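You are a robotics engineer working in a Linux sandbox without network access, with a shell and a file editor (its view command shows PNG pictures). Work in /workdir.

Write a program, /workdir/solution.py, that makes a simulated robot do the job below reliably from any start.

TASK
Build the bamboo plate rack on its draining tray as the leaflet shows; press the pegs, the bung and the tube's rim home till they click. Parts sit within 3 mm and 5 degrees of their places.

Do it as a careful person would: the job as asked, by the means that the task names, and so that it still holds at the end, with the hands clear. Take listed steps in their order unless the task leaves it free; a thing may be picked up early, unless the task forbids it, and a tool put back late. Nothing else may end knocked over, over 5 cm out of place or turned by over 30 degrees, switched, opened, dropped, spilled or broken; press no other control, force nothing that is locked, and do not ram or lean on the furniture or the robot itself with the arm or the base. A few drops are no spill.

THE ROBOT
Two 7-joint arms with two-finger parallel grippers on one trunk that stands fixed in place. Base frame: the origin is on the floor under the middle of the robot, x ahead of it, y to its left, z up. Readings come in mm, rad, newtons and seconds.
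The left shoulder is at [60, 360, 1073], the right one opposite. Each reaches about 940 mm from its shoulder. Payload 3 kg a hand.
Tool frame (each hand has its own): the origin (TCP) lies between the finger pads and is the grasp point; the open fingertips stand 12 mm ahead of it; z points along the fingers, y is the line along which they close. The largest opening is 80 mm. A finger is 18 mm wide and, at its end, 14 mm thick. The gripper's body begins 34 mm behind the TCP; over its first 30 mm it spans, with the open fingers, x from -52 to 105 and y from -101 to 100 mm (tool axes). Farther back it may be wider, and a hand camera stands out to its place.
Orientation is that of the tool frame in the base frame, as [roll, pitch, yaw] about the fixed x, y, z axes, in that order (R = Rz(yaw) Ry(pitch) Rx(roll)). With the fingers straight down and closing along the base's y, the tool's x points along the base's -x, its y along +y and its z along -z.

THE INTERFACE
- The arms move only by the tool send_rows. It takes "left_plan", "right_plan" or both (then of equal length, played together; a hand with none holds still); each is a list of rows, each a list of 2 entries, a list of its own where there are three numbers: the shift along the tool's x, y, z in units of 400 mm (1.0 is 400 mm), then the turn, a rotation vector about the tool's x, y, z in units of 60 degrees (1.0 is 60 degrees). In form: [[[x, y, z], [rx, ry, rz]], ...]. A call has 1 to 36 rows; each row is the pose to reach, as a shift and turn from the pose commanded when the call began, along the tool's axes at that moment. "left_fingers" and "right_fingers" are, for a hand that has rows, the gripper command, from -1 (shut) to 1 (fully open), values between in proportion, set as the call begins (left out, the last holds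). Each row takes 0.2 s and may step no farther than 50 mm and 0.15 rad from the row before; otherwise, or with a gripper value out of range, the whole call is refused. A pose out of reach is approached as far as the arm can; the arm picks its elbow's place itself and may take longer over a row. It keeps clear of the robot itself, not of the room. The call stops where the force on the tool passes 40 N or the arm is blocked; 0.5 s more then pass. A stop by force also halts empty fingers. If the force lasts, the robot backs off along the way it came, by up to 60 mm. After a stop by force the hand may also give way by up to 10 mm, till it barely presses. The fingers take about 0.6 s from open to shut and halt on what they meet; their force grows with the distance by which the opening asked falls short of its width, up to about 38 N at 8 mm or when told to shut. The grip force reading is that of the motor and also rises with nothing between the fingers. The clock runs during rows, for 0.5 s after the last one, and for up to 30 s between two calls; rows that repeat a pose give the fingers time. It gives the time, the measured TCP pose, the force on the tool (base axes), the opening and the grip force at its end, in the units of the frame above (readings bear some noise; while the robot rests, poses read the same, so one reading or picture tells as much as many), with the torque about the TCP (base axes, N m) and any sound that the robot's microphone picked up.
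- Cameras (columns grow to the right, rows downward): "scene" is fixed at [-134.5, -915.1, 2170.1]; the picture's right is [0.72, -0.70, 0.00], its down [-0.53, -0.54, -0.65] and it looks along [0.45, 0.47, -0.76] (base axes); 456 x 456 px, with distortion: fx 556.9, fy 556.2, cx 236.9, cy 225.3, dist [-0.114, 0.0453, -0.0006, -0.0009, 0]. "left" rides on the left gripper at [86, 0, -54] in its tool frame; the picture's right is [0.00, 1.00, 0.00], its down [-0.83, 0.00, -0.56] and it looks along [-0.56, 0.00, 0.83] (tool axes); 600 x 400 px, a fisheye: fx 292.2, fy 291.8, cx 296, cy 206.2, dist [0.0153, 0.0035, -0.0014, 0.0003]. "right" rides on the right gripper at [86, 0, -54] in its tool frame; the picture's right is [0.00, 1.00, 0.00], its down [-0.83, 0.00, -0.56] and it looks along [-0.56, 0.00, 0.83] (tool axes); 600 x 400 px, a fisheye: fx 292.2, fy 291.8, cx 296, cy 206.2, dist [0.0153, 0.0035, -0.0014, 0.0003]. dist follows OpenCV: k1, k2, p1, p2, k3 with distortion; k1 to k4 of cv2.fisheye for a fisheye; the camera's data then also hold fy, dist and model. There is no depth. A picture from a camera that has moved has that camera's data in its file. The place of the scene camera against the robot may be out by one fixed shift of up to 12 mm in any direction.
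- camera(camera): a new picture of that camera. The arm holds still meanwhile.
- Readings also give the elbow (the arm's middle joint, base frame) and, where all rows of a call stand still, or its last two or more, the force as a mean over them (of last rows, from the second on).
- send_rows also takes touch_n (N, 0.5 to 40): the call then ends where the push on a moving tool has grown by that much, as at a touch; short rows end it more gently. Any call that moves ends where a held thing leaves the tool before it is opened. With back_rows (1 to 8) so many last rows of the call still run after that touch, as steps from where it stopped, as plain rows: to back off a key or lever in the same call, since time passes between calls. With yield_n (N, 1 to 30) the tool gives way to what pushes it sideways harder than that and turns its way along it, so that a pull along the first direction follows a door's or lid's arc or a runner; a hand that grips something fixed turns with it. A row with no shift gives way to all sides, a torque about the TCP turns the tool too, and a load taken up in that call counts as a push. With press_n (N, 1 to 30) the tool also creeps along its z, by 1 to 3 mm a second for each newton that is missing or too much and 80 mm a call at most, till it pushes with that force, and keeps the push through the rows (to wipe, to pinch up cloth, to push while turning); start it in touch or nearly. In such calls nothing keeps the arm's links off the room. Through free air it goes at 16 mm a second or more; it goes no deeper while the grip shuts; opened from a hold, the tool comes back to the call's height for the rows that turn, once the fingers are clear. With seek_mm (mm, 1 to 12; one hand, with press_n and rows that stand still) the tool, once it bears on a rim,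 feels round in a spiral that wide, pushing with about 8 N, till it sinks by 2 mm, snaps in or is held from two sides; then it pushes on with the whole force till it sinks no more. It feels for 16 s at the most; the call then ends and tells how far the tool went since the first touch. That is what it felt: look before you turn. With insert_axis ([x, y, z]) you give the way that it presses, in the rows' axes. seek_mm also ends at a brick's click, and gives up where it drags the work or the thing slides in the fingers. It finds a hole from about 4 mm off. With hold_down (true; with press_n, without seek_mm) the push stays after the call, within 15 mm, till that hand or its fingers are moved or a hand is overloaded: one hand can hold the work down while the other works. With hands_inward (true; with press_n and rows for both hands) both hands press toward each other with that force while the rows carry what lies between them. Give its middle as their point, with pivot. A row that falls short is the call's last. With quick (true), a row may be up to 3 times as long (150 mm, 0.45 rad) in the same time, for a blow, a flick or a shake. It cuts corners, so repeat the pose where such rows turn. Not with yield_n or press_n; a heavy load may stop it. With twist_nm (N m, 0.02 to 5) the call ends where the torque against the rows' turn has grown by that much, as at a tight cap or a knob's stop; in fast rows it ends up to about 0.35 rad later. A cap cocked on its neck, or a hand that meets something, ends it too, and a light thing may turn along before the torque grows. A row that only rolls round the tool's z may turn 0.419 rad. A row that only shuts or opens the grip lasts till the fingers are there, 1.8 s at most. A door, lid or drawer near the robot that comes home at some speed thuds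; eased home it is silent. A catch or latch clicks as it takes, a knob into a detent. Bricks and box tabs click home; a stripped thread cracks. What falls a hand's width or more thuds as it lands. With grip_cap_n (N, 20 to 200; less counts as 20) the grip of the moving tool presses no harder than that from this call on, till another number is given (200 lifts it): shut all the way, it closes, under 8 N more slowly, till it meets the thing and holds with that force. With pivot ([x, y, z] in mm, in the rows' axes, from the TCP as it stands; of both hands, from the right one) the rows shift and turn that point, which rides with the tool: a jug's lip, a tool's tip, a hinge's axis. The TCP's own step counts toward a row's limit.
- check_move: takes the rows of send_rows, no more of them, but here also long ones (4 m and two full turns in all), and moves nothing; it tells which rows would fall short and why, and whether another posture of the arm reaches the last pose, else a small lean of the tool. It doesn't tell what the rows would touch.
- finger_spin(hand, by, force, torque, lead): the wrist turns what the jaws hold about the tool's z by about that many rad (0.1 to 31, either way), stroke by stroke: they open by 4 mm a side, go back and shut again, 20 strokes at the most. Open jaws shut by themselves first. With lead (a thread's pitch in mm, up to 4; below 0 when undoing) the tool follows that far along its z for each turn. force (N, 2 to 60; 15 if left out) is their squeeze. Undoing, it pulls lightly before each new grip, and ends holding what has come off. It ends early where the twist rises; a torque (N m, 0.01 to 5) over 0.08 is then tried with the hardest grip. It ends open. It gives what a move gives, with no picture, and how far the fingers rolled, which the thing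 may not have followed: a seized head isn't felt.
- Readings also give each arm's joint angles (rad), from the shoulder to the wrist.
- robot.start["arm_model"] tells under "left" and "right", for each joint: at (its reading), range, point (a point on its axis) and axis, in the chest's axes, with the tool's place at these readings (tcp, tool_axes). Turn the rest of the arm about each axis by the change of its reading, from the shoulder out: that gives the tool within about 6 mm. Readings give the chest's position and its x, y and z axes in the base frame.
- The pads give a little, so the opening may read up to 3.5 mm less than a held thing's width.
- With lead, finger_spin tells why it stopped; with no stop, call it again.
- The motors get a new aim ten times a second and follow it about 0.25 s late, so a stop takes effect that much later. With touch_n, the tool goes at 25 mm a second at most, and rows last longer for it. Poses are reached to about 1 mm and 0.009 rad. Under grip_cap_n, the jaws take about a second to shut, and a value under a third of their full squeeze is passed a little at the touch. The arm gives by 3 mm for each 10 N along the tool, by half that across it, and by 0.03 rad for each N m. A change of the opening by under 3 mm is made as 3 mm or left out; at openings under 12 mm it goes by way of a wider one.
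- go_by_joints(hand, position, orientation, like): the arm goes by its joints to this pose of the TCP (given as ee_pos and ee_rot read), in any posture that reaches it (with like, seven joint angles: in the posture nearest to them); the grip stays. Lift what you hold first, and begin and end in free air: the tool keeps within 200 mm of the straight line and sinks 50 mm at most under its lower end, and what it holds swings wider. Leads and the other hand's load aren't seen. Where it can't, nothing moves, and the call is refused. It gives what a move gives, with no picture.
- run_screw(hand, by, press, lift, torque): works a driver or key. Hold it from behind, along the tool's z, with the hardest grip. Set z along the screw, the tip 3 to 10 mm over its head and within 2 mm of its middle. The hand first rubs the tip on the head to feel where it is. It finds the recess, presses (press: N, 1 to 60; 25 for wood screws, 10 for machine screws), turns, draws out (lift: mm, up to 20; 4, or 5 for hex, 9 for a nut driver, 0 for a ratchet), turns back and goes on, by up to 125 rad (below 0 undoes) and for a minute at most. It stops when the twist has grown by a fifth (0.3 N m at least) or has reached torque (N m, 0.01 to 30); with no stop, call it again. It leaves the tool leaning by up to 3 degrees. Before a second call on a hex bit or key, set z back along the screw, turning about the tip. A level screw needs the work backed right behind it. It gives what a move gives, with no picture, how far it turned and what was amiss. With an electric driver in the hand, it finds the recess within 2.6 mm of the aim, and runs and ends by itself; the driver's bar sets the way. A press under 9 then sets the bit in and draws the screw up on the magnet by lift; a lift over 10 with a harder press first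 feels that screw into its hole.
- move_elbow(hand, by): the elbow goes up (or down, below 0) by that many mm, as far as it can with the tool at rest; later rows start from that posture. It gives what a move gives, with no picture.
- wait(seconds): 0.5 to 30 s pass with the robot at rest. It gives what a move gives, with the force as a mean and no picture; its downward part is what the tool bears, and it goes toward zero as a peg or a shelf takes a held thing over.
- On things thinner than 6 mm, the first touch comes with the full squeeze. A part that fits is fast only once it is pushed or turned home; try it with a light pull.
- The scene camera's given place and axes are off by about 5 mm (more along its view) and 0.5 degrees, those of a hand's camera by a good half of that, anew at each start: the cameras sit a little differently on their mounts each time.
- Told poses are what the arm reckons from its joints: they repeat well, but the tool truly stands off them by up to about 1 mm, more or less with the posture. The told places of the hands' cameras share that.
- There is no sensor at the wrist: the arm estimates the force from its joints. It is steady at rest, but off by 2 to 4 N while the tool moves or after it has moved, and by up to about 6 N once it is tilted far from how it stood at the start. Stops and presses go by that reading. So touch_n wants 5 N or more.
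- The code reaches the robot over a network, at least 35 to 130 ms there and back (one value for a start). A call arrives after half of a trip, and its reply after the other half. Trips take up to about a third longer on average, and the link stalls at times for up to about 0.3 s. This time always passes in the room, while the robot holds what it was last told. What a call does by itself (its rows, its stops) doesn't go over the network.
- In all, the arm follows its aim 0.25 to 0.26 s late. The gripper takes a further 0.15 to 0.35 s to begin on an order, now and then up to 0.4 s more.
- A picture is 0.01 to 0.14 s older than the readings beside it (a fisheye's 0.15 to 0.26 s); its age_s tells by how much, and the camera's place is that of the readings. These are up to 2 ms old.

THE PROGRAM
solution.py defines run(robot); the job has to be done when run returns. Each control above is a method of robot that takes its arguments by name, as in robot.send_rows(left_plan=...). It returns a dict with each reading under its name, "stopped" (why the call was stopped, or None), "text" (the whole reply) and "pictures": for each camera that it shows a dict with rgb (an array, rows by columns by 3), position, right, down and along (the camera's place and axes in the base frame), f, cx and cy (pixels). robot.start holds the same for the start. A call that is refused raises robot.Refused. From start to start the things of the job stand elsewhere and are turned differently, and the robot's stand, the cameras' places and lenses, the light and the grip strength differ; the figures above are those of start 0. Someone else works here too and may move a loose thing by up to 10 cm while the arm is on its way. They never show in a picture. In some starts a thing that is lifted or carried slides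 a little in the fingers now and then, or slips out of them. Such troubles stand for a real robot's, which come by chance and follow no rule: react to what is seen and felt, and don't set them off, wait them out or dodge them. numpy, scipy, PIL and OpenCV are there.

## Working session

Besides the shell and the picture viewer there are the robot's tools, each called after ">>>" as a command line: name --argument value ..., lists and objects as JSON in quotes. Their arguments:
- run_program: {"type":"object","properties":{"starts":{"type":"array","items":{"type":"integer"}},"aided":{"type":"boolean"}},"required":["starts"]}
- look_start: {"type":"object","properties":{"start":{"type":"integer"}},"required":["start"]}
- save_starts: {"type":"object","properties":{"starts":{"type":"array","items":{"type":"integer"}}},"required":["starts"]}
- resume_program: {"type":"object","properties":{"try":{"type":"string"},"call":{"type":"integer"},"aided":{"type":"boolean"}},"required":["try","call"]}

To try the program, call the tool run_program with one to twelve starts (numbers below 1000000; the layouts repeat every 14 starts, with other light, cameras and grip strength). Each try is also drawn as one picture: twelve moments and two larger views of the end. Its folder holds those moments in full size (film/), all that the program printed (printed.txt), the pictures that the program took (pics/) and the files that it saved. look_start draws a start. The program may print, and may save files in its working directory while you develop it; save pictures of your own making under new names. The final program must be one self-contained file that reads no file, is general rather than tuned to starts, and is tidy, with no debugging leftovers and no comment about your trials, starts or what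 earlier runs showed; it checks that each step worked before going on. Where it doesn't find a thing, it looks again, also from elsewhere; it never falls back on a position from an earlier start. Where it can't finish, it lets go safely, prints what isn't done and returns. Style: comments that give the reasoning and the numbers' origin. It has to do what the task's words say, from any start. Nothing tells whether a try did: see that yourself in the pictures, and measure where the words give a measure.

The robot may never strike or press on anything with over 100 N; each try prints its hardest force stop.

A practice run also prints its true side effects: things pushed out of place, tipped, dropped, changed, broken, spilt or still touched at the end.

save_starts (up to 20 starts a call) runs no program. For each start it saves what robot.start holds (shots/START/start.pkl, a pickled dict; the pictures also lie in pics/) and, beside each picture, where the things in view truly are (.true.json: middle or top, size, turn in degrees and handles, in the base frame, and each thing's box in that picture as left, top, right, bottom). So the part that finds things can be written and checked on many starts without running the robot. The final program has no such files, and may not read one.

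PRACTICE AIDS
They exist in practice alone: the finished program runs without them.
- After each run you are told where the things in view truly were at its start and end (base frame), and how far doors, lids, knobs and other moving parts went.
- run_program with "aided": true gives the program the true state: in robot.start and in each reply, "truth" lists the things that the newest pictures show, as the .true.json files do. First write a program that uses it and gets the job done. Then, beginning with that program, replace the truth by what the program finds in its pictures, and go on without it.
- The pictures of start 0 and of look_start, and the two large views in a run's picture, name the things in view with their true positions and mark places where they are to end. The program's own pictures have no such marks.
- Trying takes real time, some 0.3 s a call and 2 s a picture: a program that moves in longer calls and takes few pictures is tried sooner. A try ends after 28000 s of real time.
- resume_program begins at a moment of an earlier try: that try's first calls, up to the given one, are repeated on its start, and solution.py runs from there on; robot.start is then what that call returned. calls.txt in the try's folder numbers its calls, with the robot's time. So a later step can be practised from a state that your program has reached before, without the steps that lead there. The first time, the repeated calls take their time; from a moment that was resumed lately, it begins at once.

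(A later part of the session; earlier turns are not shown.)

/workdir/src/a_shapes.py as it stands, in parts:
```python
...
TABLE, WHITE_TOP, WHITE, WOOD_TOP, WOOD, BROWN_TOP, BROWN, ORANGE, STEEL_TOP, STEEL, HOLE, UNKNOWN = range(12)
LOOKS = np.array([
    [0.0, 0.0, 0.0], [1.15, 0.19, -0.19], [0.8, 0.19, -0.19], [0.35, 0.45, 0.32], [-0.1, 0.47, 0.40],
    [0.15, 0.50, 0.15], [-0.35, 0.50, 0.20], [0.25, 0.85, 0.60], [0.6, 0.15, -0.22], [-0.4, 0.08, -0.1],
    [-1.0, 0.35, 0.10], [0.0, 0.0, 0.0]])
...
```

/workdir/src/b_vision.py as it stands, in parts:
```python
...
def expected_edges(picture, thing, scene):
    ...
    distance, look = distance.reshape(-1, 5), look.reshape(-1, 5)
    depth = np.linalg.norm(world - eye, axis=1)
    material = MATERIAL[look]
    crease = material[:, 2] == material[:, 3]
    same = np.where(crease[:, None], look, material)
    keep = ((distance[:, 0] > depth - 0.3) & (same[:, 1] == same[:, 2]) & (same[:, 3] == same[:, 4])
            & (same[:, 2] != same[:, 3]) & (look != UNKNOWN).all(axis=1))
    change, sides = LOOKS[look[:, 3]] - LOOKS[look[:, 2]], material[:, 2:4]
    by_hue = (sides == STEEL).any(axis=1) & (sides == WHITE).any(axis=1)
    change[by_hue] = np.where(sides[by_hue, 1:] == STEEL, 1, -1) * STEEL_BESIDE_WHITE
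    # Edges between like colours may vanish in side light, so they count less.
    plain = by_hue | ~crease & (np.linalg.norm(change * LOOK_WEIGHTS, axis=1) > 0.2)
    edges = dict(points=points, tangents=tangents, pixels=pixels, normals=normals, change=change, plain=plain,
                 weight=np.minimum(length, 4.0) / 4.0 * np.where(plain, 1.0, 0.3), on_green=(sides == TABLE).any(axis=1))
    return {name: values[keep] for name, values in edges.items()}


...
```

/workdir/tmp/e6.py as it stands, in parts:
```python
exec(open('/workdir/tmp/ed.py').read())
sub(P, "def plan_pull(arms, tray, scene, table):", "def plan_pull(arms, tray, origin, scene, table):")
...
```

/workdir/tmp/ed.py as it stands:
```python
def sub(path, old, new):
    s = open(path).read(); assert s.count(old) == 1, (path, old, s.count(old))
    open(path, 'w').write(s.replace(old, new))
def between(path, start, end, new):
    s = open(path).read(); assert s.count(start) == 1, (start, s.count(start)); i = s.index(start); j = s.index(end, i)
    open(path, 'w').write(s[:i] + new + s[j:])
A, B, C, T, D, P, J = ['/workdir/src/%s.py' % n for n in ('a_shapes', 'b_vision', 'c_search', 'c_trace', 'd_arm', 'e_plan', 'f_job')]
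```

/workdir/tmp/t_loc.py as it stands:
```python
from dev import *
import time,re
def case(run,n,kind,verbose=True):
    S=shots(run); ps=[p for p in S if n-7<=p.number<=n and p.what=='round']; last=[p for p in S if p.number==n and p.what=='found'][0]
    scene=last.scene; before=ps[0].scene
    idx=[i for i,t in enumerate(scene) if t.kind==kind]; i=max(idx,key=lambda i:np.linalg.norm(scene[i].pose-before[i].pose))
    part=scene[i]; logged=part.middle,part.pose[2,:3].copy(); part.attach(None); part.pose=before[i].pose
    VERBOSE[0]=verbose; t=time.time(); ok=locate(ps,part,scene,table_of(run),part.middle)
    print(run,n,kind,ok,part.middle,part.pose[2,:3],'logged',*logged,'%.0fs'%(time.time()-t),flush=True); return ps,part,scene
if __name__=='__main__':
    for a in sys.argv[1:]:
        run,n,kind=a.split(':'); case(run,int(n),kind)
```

```bash
cd /workdir && cat src/a_shapes.py
```

```text
"""Builds the bamboo plate rack on its draining tray, in the order of the leaflet.

Every part is a known shape, which is found in the hand cameras' pictures and fitted to the edges there. A planner
picks the hand and the hold with which a part can be both taken and put in. The part is then aimed by sight, let into
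its seat by touch, and checked by its click, its height or a picture. If a part has been moved, or slips out of the
fingers, it is looked for again, righted if need be, and taken anew.
"""

import contextlib
import copy
import functools
import itertools
from collections import Counter, namedtuple

import cv2
import numpy as np
from scipy import ndimage
from scipy.spatial.transform import Rotation

# ----------------------------------------------------------------------------
# Poses: 4 x 4 matrices, in mm; angles in degrees unless a name says otherwise.
# ----------------------------------------------------------------------------

UP = np.array([0.0, 0.0, 1.0])


def pose_of(position=(0, 0, 0), yaw=0.0, pitch=0.0, roll=0.0):
    pose = np.eye(4)
    pose[:3, :3] = Rotation.from_euler("ZYX", [yaw, pitch, roll], degrees=True).as_matrix()
    pose[:3, 3] = position
    return pose


def inverse(pose):
    result = np.eye(4)
    result[:3, :3] = pose[:3, :3].T
    result[:3, 3] = -pose[:3, :3].T @ pose[:3, 3]
    return result


def apply(pose, points):
    return np.asarray(points, float) @ pose[:3, :3].T + pose[:3, 3]


def shifted(pose, by):
    result = pose.copy()
    result[..., :3, 3] += by
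    return result


def raised(pose, by):
    return shifted(pose, by * UP)


def from_twist(twist):
    """Pose from a shift (mm) and a rotation vector (rad)."""
    pose = np.eye(4)
    pose[:3, :3] = Rotation.from_rotvec(twist[3:]).as_matrix()
    pose[:3, 3] = twist[:3]
    return pose


def to_twist(pose):
    return np.r_[pose[:3, 3], Rotation.from_matrix(pose[:3, :3]).as_rotvec()]


def turned(pose, turn, about):
    """The pose after a turn (a pose at the origin) about a point."""
    return pose_of(about) @ turn @ pose_of(-np.asarray(about)) @ pose


def yaw_of(pose):
    return np.degrees(np.arctan2(pose[1, 0], pose[0, 0]))


def apply_all(poses, points):
    """The points at each of many poses."""
    return points @ np.swapaxes(poses[..., :3, :3], -1, -2) + poses[..., None, :3, 3]


def wrapped(angle, period=360.0):
    return (angle + period / 2) % period - period / 2


def unit(vectors):
    return vectors / np.maximum(np.linalg.norm(vectors, axis=-1, keepdims=True), 1e-12)


# ----------------------------------------------------------------------------
# Shapes. Each is a few boxes and upright cylinders, with its origin in the middle
# of its underside. The sizes were measured in rectified hand-camera pictures.
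# ----------------------------------------------------------------------------

# How surfaces look beside the table's green: log brightness, log R/G and log G/B.
# Taking them relative to the table removes exposure and colour cast.
TABLE, WHITE_TOP, WHITE, WOOD_TOP, WOOD, BROWN_TOP, BROWN, ORANGE, STEEL_TOP, STEEL, HOLE, UNKNOWN = range(12)
LOOKS = np.array([
    [0.0, 0.0, 0.0], [1.15, 0.19, -0.19], [0.8, 0.19, -0.19], [0.35, 0.45, 0.32], [-0.1, 0.47, 0.40],
    [0.15, 0.50, 0.15], [-0.35, 0.50, 0.20], [0.25, 0.85, 0.60], [0.6, 0.15, -0.22], [-0.4, 0.08, -0.1],
    [-1.0, 0.35, 0.10], [0.0, 0.0, 0.0]])
# Steel mirrors the light, so beside white it may be the brighter or the darker; but it is always a little bluer.
STEEL_BESIDE_WHITE = np.array([0.0, -0.065, -0.08])
MATERIAL = np.array([TABLE, WHITE, WHITE, WOOD, WOOD, BROWN, BROWN, ORANGE, STEEL, STEEL, HOLE, UNKNOWN])

# half holds a box's half sizes, or a cylinder's radius, bore radius and half height.
Solid = namedtuple("Solid", "is_round centre half top side")


def box(xs, ys, zs, top=UNKNOWN, side=UNKNOWN):
    low, high = np.sort(np.array([xs, ys, zs], float), axis=1).T
    return Solid(False, (low + high) / 2, (high - low) / 2, top, side)


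def cylinder(radius, zs, top, side, at=(0, 0), bore=0.0):
    centre = np.array([at[0], at[1], (zs[0] + zs[1]) / 2])
    return Solid(True, centre, np.array([radius, bore, (zs[1] - zs[0]) / 2]), top, side)


def both(half):
    return -half, half


def spaced(length, step):
    """Evenly spaced offsets from the middle of a length, clear of its ends."""
    count = max(1, int(length / step))
    return (np.arange(count) + 0.5) * length / count - length / 2


class Shape:
    """Solids, with points along their edges to look for in pictures."""

    def __init__(self, solids, step=3.0):
        self.solids, self.step = solids, step
        points, tangents = [], []
        for solid in solids:
            if solid.is_round:
                radius, bore, height = solid.half
                for r, z in itertools.product((radius, bore) if bore else (radius,), both(height)):
                    angles = spaced(2 * np.pi, min(step / r, 0.4))
                    ring = np.c_[np.cos(angles), np.sin(angles), 0 * angles]
                    points.append(solid.centre + r * ring + z * UP)
                    tangents.append(np.cross(UP, ring))
                continue
            for axis, a, b in itertools.product(range(3), (-1, 1), (-1, 1)):
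                along = np.eye(3)[axis]
                corner = np.insert([a, b], axis, 0) * solid.half
                offsets = spaced(2 * solid.half[axis], step)
                points.append(solid.centre + corner + offsets[:, None] * along)
                tangents.append(np.tile(along, (len(offsets), 1)))
        self.points, self.tangents = np.vstack(points), np.vstack(tangents)
        self.low, self.high = self.points.min(axis=0), self.points.max(axis=0)
        self.middle = (self.low + self.high) / 2
        self.radius = np.linalg.norm(self.points - self.middle, axis=1).max()

    def edges_from(self, eye):
        """The fixed edges plus the outlines of the cylinders as seen from eye."""
        points, tangents = [self.points], [self.tangents]
        for solid in self.solids:
            toward, radius = (eye - solid.centre)[:2], solid.half[0]
            distance = np.linalg.norm(toward)
            if solid.is_round and solid.half[2] > 2 and distance > 1.2 * radius:
                heights = spaced(2 * solid.half[2], self.step)
                for sign in (-1, 1):
                    angle = np.arctan2(toward[1], toward[0]) + sign * np.arccos(radius / distance)
                    foot = solid.centre + radius * np.array([np.cos(angle), np.sin(angle), 0])
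                    points.append(foot + heights[:, None] * UP)
                    tangents.append(np.tile(UP, (len(heights), 1)))
        return np.vstack(points), np.vstack(tangents)


TABLE_Z = 740.0

# The tray's x runs toward the end with the socket; the socket lies on its +y side.
TRAY_HALF = (165.0, 95.0)
TRAY_FLOOR, TRAY_WALL = 3.5, 12.0
FOOT_XS, BRACKET_TOP = (-134.0, 58.0), 9.0
RAIL_X, RAIL_YS = -38.0, (38.0, -38.0)
SOCKET_AT, SOCKET_TOP = (122.0, 34.0), 22.5
BOSS_AT, BOSS_TOP = (122.0, -52.0), 11.0
FOOT_NOTCH_FLOOR, FOOT_HEIGHT = 16.0, 24.0
RAIL_NOTCH, RAIL_HEIGHT = 6.0, 22.0
HOLE_XS = (-72.0, -36.0, 0.0, 36.0, 72.0)
TENON, PEG_HEIGHT = 11.5, 79.5
BUNG_STEM, BUNG_HEIGHT = 8.0, 20.0
SIEVE_HEIGHT, TUBE_HEIGHT = 9.0, 105.0
RIM_SKIRT, RIM_HEIGHT = 9.0, 12.0
HOLDER_HEIGHT, PEG_IN_HOLDER = 15.0, 4.0  # the second is the height of a peg's lower end
HOLDER_HOLES = [(x, y) for x in (-88.0, -44.0, 0.0, 44.0, 88.0) for y in (-22.0, 22.0)]

# Where the leaflet puts the parts: pegs on their rail, the rim on the tube, all others on the tray.
SEATS = {"bung": [pose_of((*BOSS_AT, BOSS_TOP - BUNG_STEM))],
         "foot": [pose_of((x, 0, TRAY_FLOOR), 90) for x in FOOT_XS],
         "rail": [pose_of((RAIL_X, y, TRAY_FLOOR + FOOT_NOTCH_FLOOR - RAIL_NOTCH)) for y in RAIL_YS],
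         "peg": [pose_of((x, 0, RAIL_HEIGHT - TENON)) for x in HOLE_XS],
         "sieve": [pose_of((*SOCKET_AT, TRAY_FLOOR))],
         "tube": [pose_of((*SOCKET_AT, TRAY_FLOOR + SIEVE_HEIGHT))],
         "rim": [pose_of((0, 0, TUBE_HEIGHT - RIM_SKIRT))]}


def hole_at(at, radius, z):
    return cylinder(radius, (z, z + 0.02), HOLE, HOLE, at)


def tray_shape():
    (x, y), corner, wall = TRAY_HALF, 12.0, 3.0
    high = (0, TRAY_WALL)
    solids = [box(both(x - wall), both(y - wall), (0, TRAY_FLOOR), WHITE, WHITE),
              cylinder(31, (0, SOCKET_TOP), WHITE_TOP, WHITE, SOCKET_AT, bore=27.6),
              cylinder(10.7, (0, BOSS_TOP), WHITE_TOP, WHITE, BOSS_AT), hole_at(BOSS_AT, 6.15, BOSS_TOP)]
    for sign in (-1, 1):
        solids.append(box(both(x - corner), (sign * y, sign * (y - wall)), high, WHITE_TOP, WHITE))
        solids.append(box((sign * x, sign * (x - wall)), both(y - corner), high, WHITE_TOP, WHITE))
        for other in (-1, 1):
            solids.append(cylinder(corner, high, UNKNOWN, UNKNOWN, (sign * (x - corner), other * (y - corner))))
        for at in FOOT_XS:
            for xs, ys in (((-13.6, -10.8), (55, 78)), ((10.8, 13.6), (55, 78)), (both(13.6), (75.7, 78.7))):
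                solids.append(box(at + np.array(xs), sign * np.array(ys), (0, BRACKET_TOP), WHITE_TOP, WHITE))
    return Shape(solids, step=4.0)


def leaflet_shape():
    """A 450 mm wide card that leans back by 42 degrees, as steps that enclose it; its x points back."""
    return Shape([box((0.9 * z - 3, 200), both(228), (z, z + 20)) for z in range(0, 220, 20)], step=20.0)


SHAPES = {
    "tray": tray_shape(),
    "leaflet": leaflet_shape(),
    "foot": Shape([box(both(75), both(10), (0, FOOT_NOTCH_FLOOR), WOOD_TOP, WOOD)]
                  + [box(xs, both(10), (FOOT_NOTCH_FLOOR, FOOT_HEIGHT), WOOD_TOP, WOOD)
                     for xs in ((-75, -49.8), both(26.2), (49.8, 75))], step=2.5),
    "rail": Shape([box(both(113), both(11), (RAIL_NOTCH, RAIL_HEIGHT), WOOD_TOP, WOOD)]
                  + [box(xs, both(11), (0, RAIL_NOTCH), WOOD_TOP, WOOD)
                     for xs in ((-113, -107), both(85), (107, 113))]
                  + [hole_at((x, 0), 4.86, RAIL_HEIGHT) for x in HOLE_XS]),
    "peg": Shape([cylinder(4.5, (0, TENON), WOOD, WOOD), cylinder(6.5, (TENON, PEG_HEIGHT - 3), WOOD, WOOD),
                  cylinder(5.0, (PEG_HEIGHT - 3, PEG_HEIGHT - 1), WOOD_TOP, WOOD_TOP)], step=2.0),
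    "bung": Shape([cylinder(5.6, (0, BUNG_STEM), ORANGE, ORANGE),
                   cylinder(10.5, (BUNG_STEM, BUNG_HEIGHT), ORANGE, ORANGE)], step=1.5),
    "sieve": Shape([cylinder(26.8, (1.6, SIEVE_HEIGHT), STEEL_TOP, STEEL), cylinder(25, (0, 1.6), STEEL, STEEL)], step=2.0),
    "tube": Shape([cylinder(27, (0, TUBE_HEIGHT), WOOD_TOP, WOOD, bore=23.5)], step=2.5),
    "rim": Shape([cylinder(29.8, (RIM_SKIRT, RIM_HEIGHT), WHITE_TOP, WHITE, bore=23),
                  cylinder(29.8, (0, RIM_SKIRT), WHITE, WHITE, bore=27.4),
                  box(both(23), both(1.6), (RIM_SKIRT, RIM_HEIGHT), WHITE_TOP, WHITE)], step=2.0),
    "holder": Shape([box(both(106), both(38), (0, HOLDER_HEIGHT), BROWN_TOP, BROWN)]
                    + [hole_at(at, 5.0, HOLDER_HEIGHT) for at in HOLDER_HOLES]),
}


BARS = ("foot", "rail")
# The parts look the same from both ends, or from all sides, so it is only this axis and its roll that matter.
AXES = {kind: np.eye(3)[0 if kind in BARS else 2] for kind in SHAPES}


class Thing:
    """A shape at a pose. One that is held, or sits in another thing, rides along with that parent."""

    def __init__(self, kind, pose, shape=None, parent=None):
        self.kind, self.shape, self.parent = kind, shape or SHAPES[kind], parent
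        self.pose = pose

    @property
    def base(self):
        return np.eye(4) if self.parent is None else self.parent.pose

    @property
    def pose(self):
        return self.base @ self.local

    @pose.setter
    def pose(self, pose):
        self.local = inverse(self.base) @ pose

    @property
    def middle(self):
        return apply(self.pose, self.shape.middle)

    @property
    def points(self):
        return apply(self.pose, self.shape.points)

    def attach(self, parent):
        pose, self.parent = self.pose, parent
        self.pose = pose

    def lineage(self):
        """The thing and the things that it rides on."""
        return [self] + (self.parent.lineage() if isinstance(self.parent, Thing) else [])


def rested(kind, pose, on=TABLE_Z):
    """The pose, raised or lowered till the part's lowest point is at this height."""
    return raised(pose, on - apply(pose, SHAPES[kind].points)[:, 2].min())


def solids_of(things):
    """All solids of these things as arrays, with the index of the thing they belong to."""
    rows = [(index, thing.pose, solid) for index, thing in enumerate(things) for solid in thing.shape.solids]
    return dict(owner=np.array([index for index, _, _ in rows]),
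                axes=np.array([pose[:3, :3] for _, pose, _ in rows]),
                centre=np.array([apply(pose, solid.centre) for _, pose, solid in rows]),
                **{name: np.array([getattr(solid, name) for _, _, solid in rows])
                   for name in ("is_round", "half", "top", "side")})


def slab(start, step, half):
    """Where rays enter and leave the space between -half and half."""
    step = np.where(np.abs(step) < 1e-9, 1e-9, step)
    first, second = (-half - start) / step, (half - start) / step
    return np.minimum(first, second), np.maximum(first, second)


def pipe(start, step, radius):
    """Where rays enter and leave an endless upright cylinder."""
    a = step[..., 0] ** 2 + step[..., 1] ** 2 + 1e-12
    b = (start[..., 0] * step[..., 0] + start[..., 1] * step[..., 1]) / a
    square = b * b - (start[..., 0] ** 2 + start[..., 1] ** 2 - radius ** 2) / a
    root = np.sqrt(np.maximum(square, 0))
    return np.where(square > 0, -b - root, np.inf), np.where(square > 0, root - b, -np.inf)


def cast(eye, rays, solids):
    """Distance and look of what each ray meets first; the table where it meets no solid."""
    distance, look = np.full(len(rays), np.inf), np.full(len(rays), TABLE)
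    for index, (axes, centre, half) in enumerate(zip(solids["axes"], solids["centre"], solids["half"])):
        offset, size = centre - eye, np.linalg.norm(half)
        near = np.flatnonzero(rays @ offset > np.sqrt(max(offset @ offset - size * size, 0)) - 1e-6
                              if offset @ offset > size * size else np.ones(len(rays), bool))
        if not len(near):
            continue
        start, step = -offset @ axes, rays[near] @ axes
        faces, leave = slab(start, step, half)
        if solids["is_round"][index]:
            wall, out = pipe(start, step, half[0])
            enter, leave = np.maximum(faces[:, 2], wall), np.minimum(leave[:, 2], out)
            if half[1] > 0:
                bore_in, bore_out = pipe(start, step, half[1])
                enter = np.where((bore_in < enter) & (enter < bore_out), bore_out, enter)
        else:
            enter, leave = faces.max(axis=1), leave.min(axis=1)
        hit = (enter < leave) & (enter > 0) & (enter < distance[near])
        on_top = enter == faces[:, np.abs(axes[2]).argmax()]
        distance[near[hit]] = enter[hit]
        look[near[hit]] = np.where(on_top[hit], solids["top"][index], solids["side"][index])
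    return distance, look


def distance_to(thing, points):
    """Signed distance of points from a thing's surface."""
    local = apply(inverse(thing.pose), points)
    nearest = np.full(local.shape[:-1], np.inf)
    for solid in thing.shape.solids:
        offset = np.abs(local - solid.centre)
        if solid.is_round:
            radius = np.hypot(offset[..., 0], offset[..., 1])
            across = radius - solid.half[0]
            if solid.half[1] > 0:
                across = np.maximum(across, solid.half[1] - radius)
            beyond = np.stack([across, offset[..., 2] - solid.half[2]], axis=-1)
        else:
            beyond = offset - solid.half
        distance = np.linalg.norm(np.maximum(beyond, 0), axis=-1) + np.minimum(beyond.max(axis=-1), 0)
        nearest = np.minimum(nearest, distance)
    return nearest


def clearance(points, radii, things, enough=30.0):
    """The least room between balls (..., n, 3) and things, counted up to enough."""
    room = np.full(points.shape[:-1], enough)
    radii = np.broadcast_to(radii, room.shape)
    for thing in things:
        local = apply(inverse(thing.pose), points)
        beyond = np.maximum(thing.shape.low - local, local - thing.shape.high).max(axis=-1)
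        near = beyond - radii < room.min(axis=-1, keepdims=True)
        if near.any():
            room[near] = np.minimum(room[near], distance_to(thing, points[near]) - radii[near])
    return room.min(axis=-1)
```

```bash
cd /workdir && cat src/c_search.py src/c_trace.py
```

```text
# ----------------------------------------------------------------------------
# Searching: top views made from the pictures give rough places, which the edge fit then checks.
# ----------------------------------------------------------------------------

CELL = 2.0
AREA = ((440.0, 1100.0), (-760.0, 760.0))  # x and y of all that the arms could reach on the table


def ramp(values, zero, one):
    return np.clip((values - zero) / (one - zero), 0, 1)


def colour_masks(picture):
    """How much each pixel is of each colour (0 to 1), and whether it shows the scene at all."""
    if picture.masks is None:
        rows, columns = np.indices(picture.rgb.shape[:2])[:, ::4, ::4]
        pixels = np.stack([columns, rows], axis=-1).reshape(-1, 2).astype(float)
        rays = picture.rays(pixels)
        free = picture.shows(pixels) & np.isinf(cast(picture.eye, rays, solids_of([picture.hand]))[0])
        free = ndimage.binary_erosion(free.reshape(rows.shape), border_value=1)
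        # The table is the least red of what lies in the middle of the work area.
        ground = picture.eye + rays * ((TABLE_Z - picture.eye[2]) / np.minimum(rays[:, 2:], -1e-3))
        central = (np.abs(ground[:, 0] - 760) < 220) & (np.abs(ground[:, 1]) < 600)
        looks = cv2.GaussianBlur(picture.looks, (0, 0), 3)[::4, ::4][free & central.reshape(rows.shape)]
        table = np.median(looks[looks[:, 1] < np.percentile(looks[:, 1], 35)], axis=0)
        bright, red, yellow = (picture.looks - table).transpose(2, 0, 1)
        warm = ramp(red, 0.15, 0.32) * ramp(red + yellow, 0.25, 0.45)
        orange = ramp(red, 0.62, 0.8) * ramp(bright, -0.7, -0.4)
        pale = ramp(red - yellow, 0.12, 0.28) * ramp(red + yellow, 0.4, 0.25)
        picture.masks = dict(wood=warm * (1 - orange), orange=orange, grey=pale, white=pale * ramp(bright, 0.25, 0.6),
                             green=ramp(red, 0.17, 0.09),
                             seen=cv2.resize(free.astype(np.float32), picture.rgb.shape[1::-1]))
    return picture.masks


def top_view(pictures, colour, height, area):
    """A colour's share on the level at this height, over all pictures; 0.5 where none shows it."""
    xs, ys = np.meshgrid(*(np.arange(low, high, CELL) for low, high in area), indexing="ij")
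    points = np.stack([xs, ys, np.full_like(xs, TABLE_Z + height)], axis=-1)
    total, weights = np.full(xs.shape, 0.5e-4), np.full(xs.shape, 1e-4)
    for picture in pictures:
        masks, pixels = colour_masks(picture), picture.project(points)
        # Steep views count most: they show the least of a thing's sides.
        steepness = np.maximum(unit(picture.eye - points)[..., 2], 0)
        weight = (sample(masks["seen"], pixels) > 0.99) * picture.shows(pixels) * steepness ** 4
        total += weight * sample(masks[colour].astype(np.float32), pixels)
        weights += weight
    return (total / weights).astype(np.float32)


def match(view, within, around, yaw):
    """Score each place by the colour's share in the points within less that in the points around."""
    size = int(np.ceil(np.linalg.norm(around, axis=1).max() / CELL)) + 1
    kernel, turn = np.zeros((2 * size + 1,) * 2, np.float32), pose_of(yaw=yaw)[:2, :2]
    for points, sign in ((within, 1), (around, -1)):
        cells = np.round(points @ turn.T / CELL).astype(int) + size
        np.add.at(kernel, (cells[:, 0], cells[:, 1]), sign / len(points))
    return cv2.filter2D(view, -1, kernel, borderType=cv2.BORDER_REPLICATE)


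def best_places(view, within, around, yaws, area, count):
    """The best few (score, x, y, yaw), at least 16 mm apart."""
    best, best_yaw = np.full(view.shape, -np.inf), np.zeros(view.shape)
    for yaw in yaws:
        score = match(view, within, around, yaw)
        best_yaw[score > best] = yaw
        best = np.maximum(best, score)
    peaks = np.argwhere(best == ndimage.maximum_filter(best, 17))
    peaks = sorted(peaks, key=lambda cell: -best[tuple(cell)])[:count]
    return [(best[i, j], area[0][0] + i * CELL, area[1][0] + j * CELL, best_yaw[i, j]) for i, j in peaks]


def flat_grid(half_x, half_y):
    return np.stack(np.meshgrid(np.arange(-half_x, half_x + 1), np.arange(-half_y, half_y + 1)), -1).reshape(-1, 2)


def outline_points(thing):
    """Points just inside and just outside a thing's outline as seen from above."""
    grid = flat_grid(*np.ceil([thing.shape.radius + 14] * 2))
    heights = {apply(thing.pose, solid.centre)[2].round(1) for solid in thing.shape.solids}
    distance = np.min([distance_to(thing, np.c_[grid, np.full(len(grid), z)]) for z in heights], axis=0)
    return grid[(distance < -0.9) & (distance > -14)], grid[(distance > 3) & (distance < 11)]


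def find_table(pictures):
    """The outline of the table top: the rectangle round all green patches over 60 mm wide."""
    cells = np.argwhere(ndimage.binary_opening(top_view(pictures, "green", 0, AREA) > 0.6, np.ones((30, 30))))
    return cv2.boxPoints(cv2.minAreaRect(np.float32(cells * CELL + np.array(AREA)[:, 0])))


def inside(outline, points):
    """How far each point lies inside a convex outline."""
    normals = unit(np.roll(outline, -1, axis=0) - outline)[:, ::-1] * [1, -1]
    normals *= np.sign((outline.mean(axis=0) - outline[0]) @ normals[0])
    return (points[..., :2] @ normals.T - np.sum(outline * normals, axis=1)).min(axis=-1)


def find_leaflet(pictures):
    """The leaflet stands behind the work: a long white edge with green in front of it."""
    area = ((820.0, 1180.0), AREA[1])
    band = flat_grid(5, 225)
    ends = np.vstack([flat_grid(5, 8) + [8, sign * 240] for sign in (-1, 1)] * 12)
    view = top_view(pictures, "white", 6, area)
    places = best_places(view, band + [14, 0], np.vstack([band - [8, 0], ends]), np.arange(-30, 31, 2), area, 1)
    score, x, y, yaw = places[0]
    return Thing("leaflet", pose_of((x, y, TABLE_Z), yaw)) if score > 0.35 else None


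# For each kind: its colour, the height of the cut that is matched, and the angle after which that cut repeats.
SEARCH = {"tray": ("grey", 11.0, 180), "tube": ("wood", 100.0, 0), "holder": ("wood", 13.0, 180),
          "rail": ("wood", 19.0, 180), "foot": ("wood", 14.0, 180), "bung": ("orange", 16.0, 0),
          "rim": ("white", 10.5, 180), "sieve": ("grey", 7.0, 0)}


def nearest_pictures(pictures, thing, count=3):
    showing = [picture for picture in pictures for pixel in [picture.project(thing.middle)]
               if picture.shows(pixel, margin=10) and sample(colour_masks(picture)["seen"], [[pixel]]) > 0.99]
    return sorted(showing, key=lambda picture: np.linalg.norm(picture.eye - thing.middle))[:count]


def is_gone(picture, thing, scene):
    """Whether the picture shows the bare table in much of the place of a wooden thing near by."""
    pixels = picture.project(thing.middle + 0.75 * (thing.points - thing.middle))
    own, rest = (cast(picture.eye, picture.rays(pixels), solids_of(things))[0]
                 for things in ([thing], [picture.hand] + [other for other in scene if other is not thing]))
    shown = picture.shows(pixels) & (own < np.minimum(rest, 350))
    return shown.mean() > 0.2 and sample(colour_masks(picture)["green"], [pixels[shown]]).mean() > 0.4


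def footprint(thing):
    return cv2.convexHull(np.float32(thing.points[:, :2]))[:, 0]


def overlaps(thing, scene, depth=3.0):
    """Whether a thing on the table would lie that deep in another one; hollow things count as filled."""
    standing = [other for other in scene if other.points[:, 2].min() < TABLE_Z + 1]
    return (clearance(np.vstack([thing.points, thing.middle]), 0, scene) < -depth
            or any(inside(footprint(other), thing.middle) > 0 for other in standing))


def search(pictures, thing, scene, table=None, candidates=6):
    """Move a thing, with what sits in it, to where the pictures show it on the table; tells whether they do."""
    colour, height, period = SEARCH[thing.kind]
    others = [other for other in scene if thing not in other.lineage()]
    within, around = outline_points(Thing(thing.kind, np.eye(4)))
    view = top_view(pictures, colour, height, AREA)
    if thing.kind == "tube":  # only the tube is wood both low down and this high up
        view = np.minimum(view, top_view(pictures, colour, 50.0, AREA))
    yaws = np.arange(0, max(period, 1), np.clip(150 / thing.shape.radius, 2, 6))
    before, found = thing.pose, []
    for score, x, y, yaw in best_places(view, within, around, yaws, AREA, 60):
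        # The holder looks the same from both ends, so it is taken to be turned as little as possible.
        yaw = yaw_of(before) + wrapped(yaw - yaw_of(before), 180)
        for turn in (0, 180) if thing.kind == "tray" else (0,):
            thing.pose = pose_of((x, y, TABLE_Z), yaw + turn)
            views = nearest_pictures(pictures, thing)
            if (score < 0.15 or len(found) >= candidates or not views or overlaps(thing, others)
                    or table is not None and inside(table, thing.middle) < -10):
                continue
            # The cameras may not be calibrated yet, so each picture is given some play for the check.
            play = [Unknown(view.sway, 1.5, 0.4, np.eye(4)) for view in views]
            fit(views, [lying_flat(thing)] + play, scene, reaches=(12, 6, 3))
            share, total = agreement(views, thing, scene, within=1.5, plain_only=thing.kind != "tray")
            found.append((share * (total > 8), thing.pose))
            for unknown in play:
                unknown.undo()
    share, pose = max(found, key=lambda entry: entry[0], default=(0, None))
    note("search", thing.kind, [entry[0] for entry in found])
    thing.pose = pose if share > 0.45 else before
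    return share > 0.45


# ----------------------------------------------------------------------------
# Tracing a part that has fallen, however it lies. What the known things don't explain in
# several pictures outlines it in space; the edge fit then tells which way up it is.
# ----------------------------------------------------------------------------

COLOURS = {"bung": "orange", "rim": "white", "sieve": "grey"}  # all else is wood
MAY_LOOK = {"wood": (WOOD, BROWN, HOLE, ORANGE), "orange": (ORANGE,), "white": (WHITE, STEEL), "grey": (WHITE, STEEL)}
RANDOM = np.random.default_rng(0)


def evidence(picture, colour, scene, table):
    """At half size: up to 1 where a part of this colour shows, -1 where none can be; and the known things' distance."""
    masks = colour_masks(picture)
    rows, columns = np.indices(picture.rgb.shape[:2])[:, ::2, ::2]
    rays = picture.rays(np.stack([columns, rows], axis=-1).astype(float))
    distance, look = (values.reshape(rows.shape) for values in cast(picture.eye, rays.reshape(-1, 3), solids_of(scene)))
    ground = picture.eye + rays * ((TABLE_Z - picture.eye[2]) / np.minimum(rays[..., 2:], -1e-3))
    look[(look == TABLE) & (inside(table, ground) < 8)] = UNKNOWN
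    explained = ndimage.binary_dilation(np.isin(MATERIAL[look], MAY_LOOK[colour] + (UNKNOWN,)), iterations=2)
    # On its own colour, a part shows only by shading where the known surface should be even.
    depth = np.minimum(distance, 2000.0)
    even = ((ndimage.maximum_filter(look, 5) == ndimage.minimum_filter(look, 5)) & (look != UNKNOWN)
            & (ndimage.maximum_filter(np.abs(ndimage.laplace(depth)), 3) < 2))
    shading = ramp(ndimage.morphological_gradient(picture.looks[::2, ::2, 0], 3), 0.06, 0.2) * even
    share = masks[colour][::2, ::2]
    score = np.where(explained, np.maximum(share, shading) * (1 + shading), 2 * share) - 1
    return score.astype(np.float32), depth.astype(np.float32)


class Trace:
    """The evidence for a part in each cell of the space over an area, up to 150 mm high."""

    def __init__(self, pictures, kind, scene, table, area):
        self.kind, self.shape = kind, SHAPES[kind]
        limits = np.array([*area, (TABLE_Z, TABLE_Z + 150)])
        self.corner, self.cell = limits[:, 0], np.cbrt(np.prod(np.diff(limits)) / 1e6)  # a million cells
        axes = [np.arange(low + self.cell / 2, high, self.cell, dtype=np.float32) for low, high in limits]
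        self.points = np.stack(np.meshgrid(*axes, indexing="ij"), axis=-1)
        total, count = np.zeros((2, *self.points.shape[:3]), np.float32)
        for picture in pictures:
            score, depth = evidence(picture, COLOURS.get(kind, "wood"), scene, table)
            for index, points in enumerate(self.points):
                pixels = picture.project(points)
                shown = (picture.shows(pixels) & (sample(picture.masks["seen"], pixels) > 0.99)
                         & (np.linalg.norm(points - picture.eye, axis=-1) < sample(depth, pixels / 2) + 3))
                total[index] += shown * sample(score, pixels / 2)
                count[index] += shown
        self.grid = total / np.maximum(count, 3)
        body = RANDOM.uniform(self.shape.low, self.shape.high, (4000, 3))
        depth = distance_to(Thing(kind, np.eye(4)), body)
        self.body = body[(-3 < depth) & (depth < -0.5)][:200] - self.shape.middle

    def scores(self, middles, turns):
        points = self.body @ turns.as_matrix().transpose(0, 2, 1) + middles[:, None]
        cells = np.floor((points - self.corner) / self.cell).astype(int) + 1
        cells = np.clip(cells, 0, np.add(self.grid.shape, 1))
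        return np.pad(self.grid, 1, constant_values=-1)[tuple(cells.transpose(2, 0, 1))].mean(axis=1)

    def take_best(self, count=3000):
        """The best score and pose, by breeding from the best of many; that place is then struck out."""
        blurred = ndimage.uniform_filter(np.maximum(self.grid, 0) ** 3, max(2, int(8 / self.cell))).ravel().clip(1e-9)
        middles = self.points.reshape(-1, 3)[RANDOM.choice(blurred.size, count, p=blurred / blurred.sum(dtype=float))]
        # Most things come to rest standing or lying, a few leaning.
        leans = RANDOM.choice([0, 30], count, p=[0.7, 0.3]) * RANDOM.normal(size=count)
        pitches = RANDOM.choice([0, 90], count) + leans
        turns = Rotation.from_euler("ZY", np.c_[RANDOM.uniform(0, 360, count), pitches], degrees=True)
        scores = self.scores(middles, turns)
        for spread in np.geomspace(0.3 * self.shape.radius + 2, 1.0, 12):
            best = np.argsort(-scores)[:count // 15]
            parents = np.resize(best, count)
            sizes = spread * RANDOM.random((count, 1)) * (np.arange(count) >= len(best))[:, None]
            middles = middles[parents] + sizes * RANDOM.normal(size=(count, 3))
            turns = Rotation.from_rotvec(sizes / self.shape.radius * RANDOM.normal(size=(count, 3))) * turns[parents]
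            scores = self.scores(middles, turns)
        best = scores.argmax()
        pose = from_twist(np.r_[middles[best], turns[best].as_rotvec()]) @ pose_of(-self.shape.middle)
        near = np.linalg.norm(self.points - middles[best], axis=-1) < self.shape.radius + 5
        apart = distance_to(Thing(self.kind, pose), self.points[near]) >= 5
        self.grid[near] = np.minimum(self.grid[near], apart)
        return scores[best], pose


def ends_of(kind):
    """The turns that put either end up, for parts whose edges tell one end from the other."""
    return (0,) if kind in ("tube", "sieve") else (0, 180)


def end_over_end(kind, angle=180):
    return turned(np.eye(4), pose_of(pitch=angle), SHAPES[kind].middle)


def vote_on_top(picture, sieve, scene):
    """Above 0 if a picture bears out which of the sieve's faces is its top, the one in which holes show."""
    facing = unit(picture.eye - sieve.middle) @ sieve.pose[:3, 2]
    points = apply(sieve.pose, np.insert(flat_grid(14, 14), 2, SIEVE_HEIGHT * (facing > 0), axis=1))
    pixels, others = picture.project(points), [picture.hand] + [thing for thing in scene if thing is not sieve]
    behind = cast(picture.eye, picture.rays(pixels), solids_of(others))[0]
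    shown = picture.shows(pixels) & (behind > np.linalg.norm(points - picture.eye, axis=1))
    if not shown.any():
        return 0.0
    # The holes make the brightness flicker by 5 to 12 per cent; on the underside the grain makes it less than 1.
    bright = picture.looks[..., 0]
    flicker = np.median(np.abs(sample(bright - cv2.GaussianBlur(bright, (0, 0), 2.5), [pixels[shown]])))
    return facing ** 3 * shown.mean() * np.log(flicker / 0.025 + 0.1)


def seems_upended(pictures, part, scene, before):
    """Whether a part whose edges are alike at both ends has been fitted the wrong way round."""
    if part.kind == "tube":  # nothing shows it; but a tube that tips over or rolls leaves its lower end nearest
        return part.pose[:3, 2] @ (part.middle - before[:3, 3]) < 0
    return part.kind == "sieve" and sum(vote_on_top(picture, part, scene) for picture in pictures) < 0


def alike_poses(kind, pose):
    """The poses that fill much the same space: a bar's rolls, either end up, and the turns of the rim's bar."""
    shape = SHAPES[kind]
    axis, middle = pose[:3, :3] @ AXES[kind], apply(pose, shape.middle)
    axis *= np.copysign(1, axis[2])
    heading, slope = np.degrees(np.arctan2(axis[1], axis[0])), np.degrees(np.arcsin(min(axis[2], 1)))
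    if kind in BARS:
        turns = [pose_of(pitch=-slope, roll=roll) for roll in range(0, 360, 30)]
    else:
        turns = [pose_of(pitch=90 - slope + flip) @ pose_of(yaw=yaw)
                 for flip in ends_of(kind) for yaw in (range(0, 180, 30) if kind == "rim" else (0,))]
    poses = [pose_of(middle, heading) @ turn @ pose_of(-shape.middle) for turn in turns]
    # Views from above hardly tell how a disc leans: by 20 degrees on the tray's wall, by 25 on the socket, or not.
    if kind == "sieve":
        poses += [rested(kind, pose_of(middle, yaw, lean) @ pose_of(-shape.middle), TABLE_Z + floor)
                  for yaw in range(0, 360, 45) for lean, floor in ((20, 0), (25, TRAY_FLOOR))]
        poses += [rested(kind, pose_of(middle), TABLE_Z + floor) for floor in (TRAY_FLOOR, SOCKET_TOP)]
    return poses


def squared(thing):
    """The thing's pose, turned the least way to stand or lie level."""
    up = thing.pose[2, :3]
    sides = np.vstack([np.eye(3), -np.eye(3)] if thing.kind in BARS else [UP, -UP, unit(up * [1, 1, 0])])
    side = thing.pose[:3, :3] @ sides[(sides @ up).argmax()]
    turn = Rotation.align_vectors([UP], [side])[0].as_rotvec()
    return turned(thing.pose, from_twist(np.r_[0, 0, 0, turn]), thing.middle)


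def locate(pictures, part, scene, table, centre):
    """Move a part to where the pictures show it within 180 mm of centre; tells whether they do."""
    def free():
        return [Unknown(part, 4.0, 8.0, pose_of(part.middle))] + [swaying(picture) for picture in pictures]

    def level():
        return [lying_flat(part, 4.0, 8.0)] + [swaying(picture) for picture in pictures]

    others, before = [thing for thing in scene if part not in thing.lineage()], part.pose
    trace = Trace(pictures, part.kind, others, table, centre[:2, None] + np.array(both(180.0)))
    for _ in range(3):
        score, pose = trace.take_best()
        note("   trace", part.kind, score, apply(pose, part.shape.middle), pose[:3, :3] @ AXES[part.kind])
        if score < 0.05:
            break
        guesses = [Guess(alike, free, (9, 5, 3), 0) for alike in alike_poses(part.kind, pose)]
        best_fit(pictures, part, scene, guesses, plain_only=False)
        # Where it fits as well lying level on the table or the tray's floor, that gives its height better.
        on_tray = any(thing.kind == "tray" and inside(footprint(thing), part.middle) > 0 for thing in others)
        ends = [squared(part) @ end_over_end(part.kind, flip) for flip in ends_of(part.kind)]
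        guesses = [Guess(rested(part.kind, end, TABLE_Z + on_tray * TRAY_FLOOR), level, (4, 3), 0) for end in ends]
        guesses += [Guess(part.pose, free, (3,), 0.06), Guess(before, level, (4, 3), -0.02)]
        share = best_fit(pictures, part, scene, guesses, plain_only=False)
        # A few edges fit almost anywhere; even a half-hidden peg shows more than 60 in four pictures.
        if share > 0.45 and agreement(pictures, part, scene, plain_only=False)[1] > 20:
            if seems_upended(pictures, part, scene, before):
                part.pose = part.pose @ end_over_end(part.kind)
            note("   votes", [vote_on_top(picture, part, scene) for picture in pictures if part.kind == "sieve"])
            return True
    part.pose = before
    return False
```

```bash
cd /workdir && cp -r src old/src14 && cat > tmp/e1.py <<'EOF'
exec(open('tmp/ed.py').read())
sub(A, '''# Steel mirrors the light, so beside white it may be the brighter or the darker; but it is always a little bluer.
STEEL_BESIDE_WHITE = np.array([0.0, -0.065, -0.08])
''', '''# Steel beside white, and bamboo beside the brown holder, may be the brighter or the darker, as the light falls;
# but the steel is always a little bluer and the bamboo a little yellower.
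HUE_STEPS = np.zeros((len(LOOKS), len(LOOKS), 3))
HUE_STEPS[WHITE, STEEL], HUE_STEPS[BROWN, WOOD] = (0.0, -0.065, -0.08), (0.0, -0.06, 0.16)
HUE_STEPS = HUE_STEPS - HUE_STEPS.swapaxes(0, 1)
''')
sub(B, '''    by_hue = (sides == STEEL).any(axis=1) & (sides == WHITE).any(axis=1)
    change[by_hue] = np.where(sides[by_hue, 1:] == STEEL, 1, -1) * STEEL_BESIDE_WHITE
''', '''    hue_step = HUE_STEPS[sides[:, 0], sides[:, 1]]
    by_hue = hue_step.any(axis=1)
    change[by_hue] = hue_step[by_hue]
''')
EOF
python3 tmp/e1.py && ./py tmp/t_loc.py 056_start2:496:peg 056_start4:250:peg
```

```text
   trace peg 0.77 [ 804.85 -294.45  759.59] [-0.96  0.29 -0.  ]
   fits peg ((0.26 150.64) (0.27 129.90))
   fits peg ((0.00 0.00) (0.00 0.00) (0.29 130.25) (0.69 97.13))
   votes ()
056_start2 496 peg True [ 874.58 -324.48  783.25] [-0. -0.  1.] logged [ 874.85 -324.66  783.25] [-0. -0.  1.] 1s
   trace peg 0.55 [ 854.6  -342.7   783.18] [-0.56  0.14  0.81]
   fits peg ((0.11 110.22) (0.16 97.87))
   fits peg ((0.10 77.96) (0.14 89.46) (0.17 101.04) (0.83 102.17))
   votes ()
056_start4 250 peg True [ 736.28 -426.95  783.25] [-0.  0.  1.] logged [ 736.05 -426.76  783.25] [-0.  0.  1.] 1s
```

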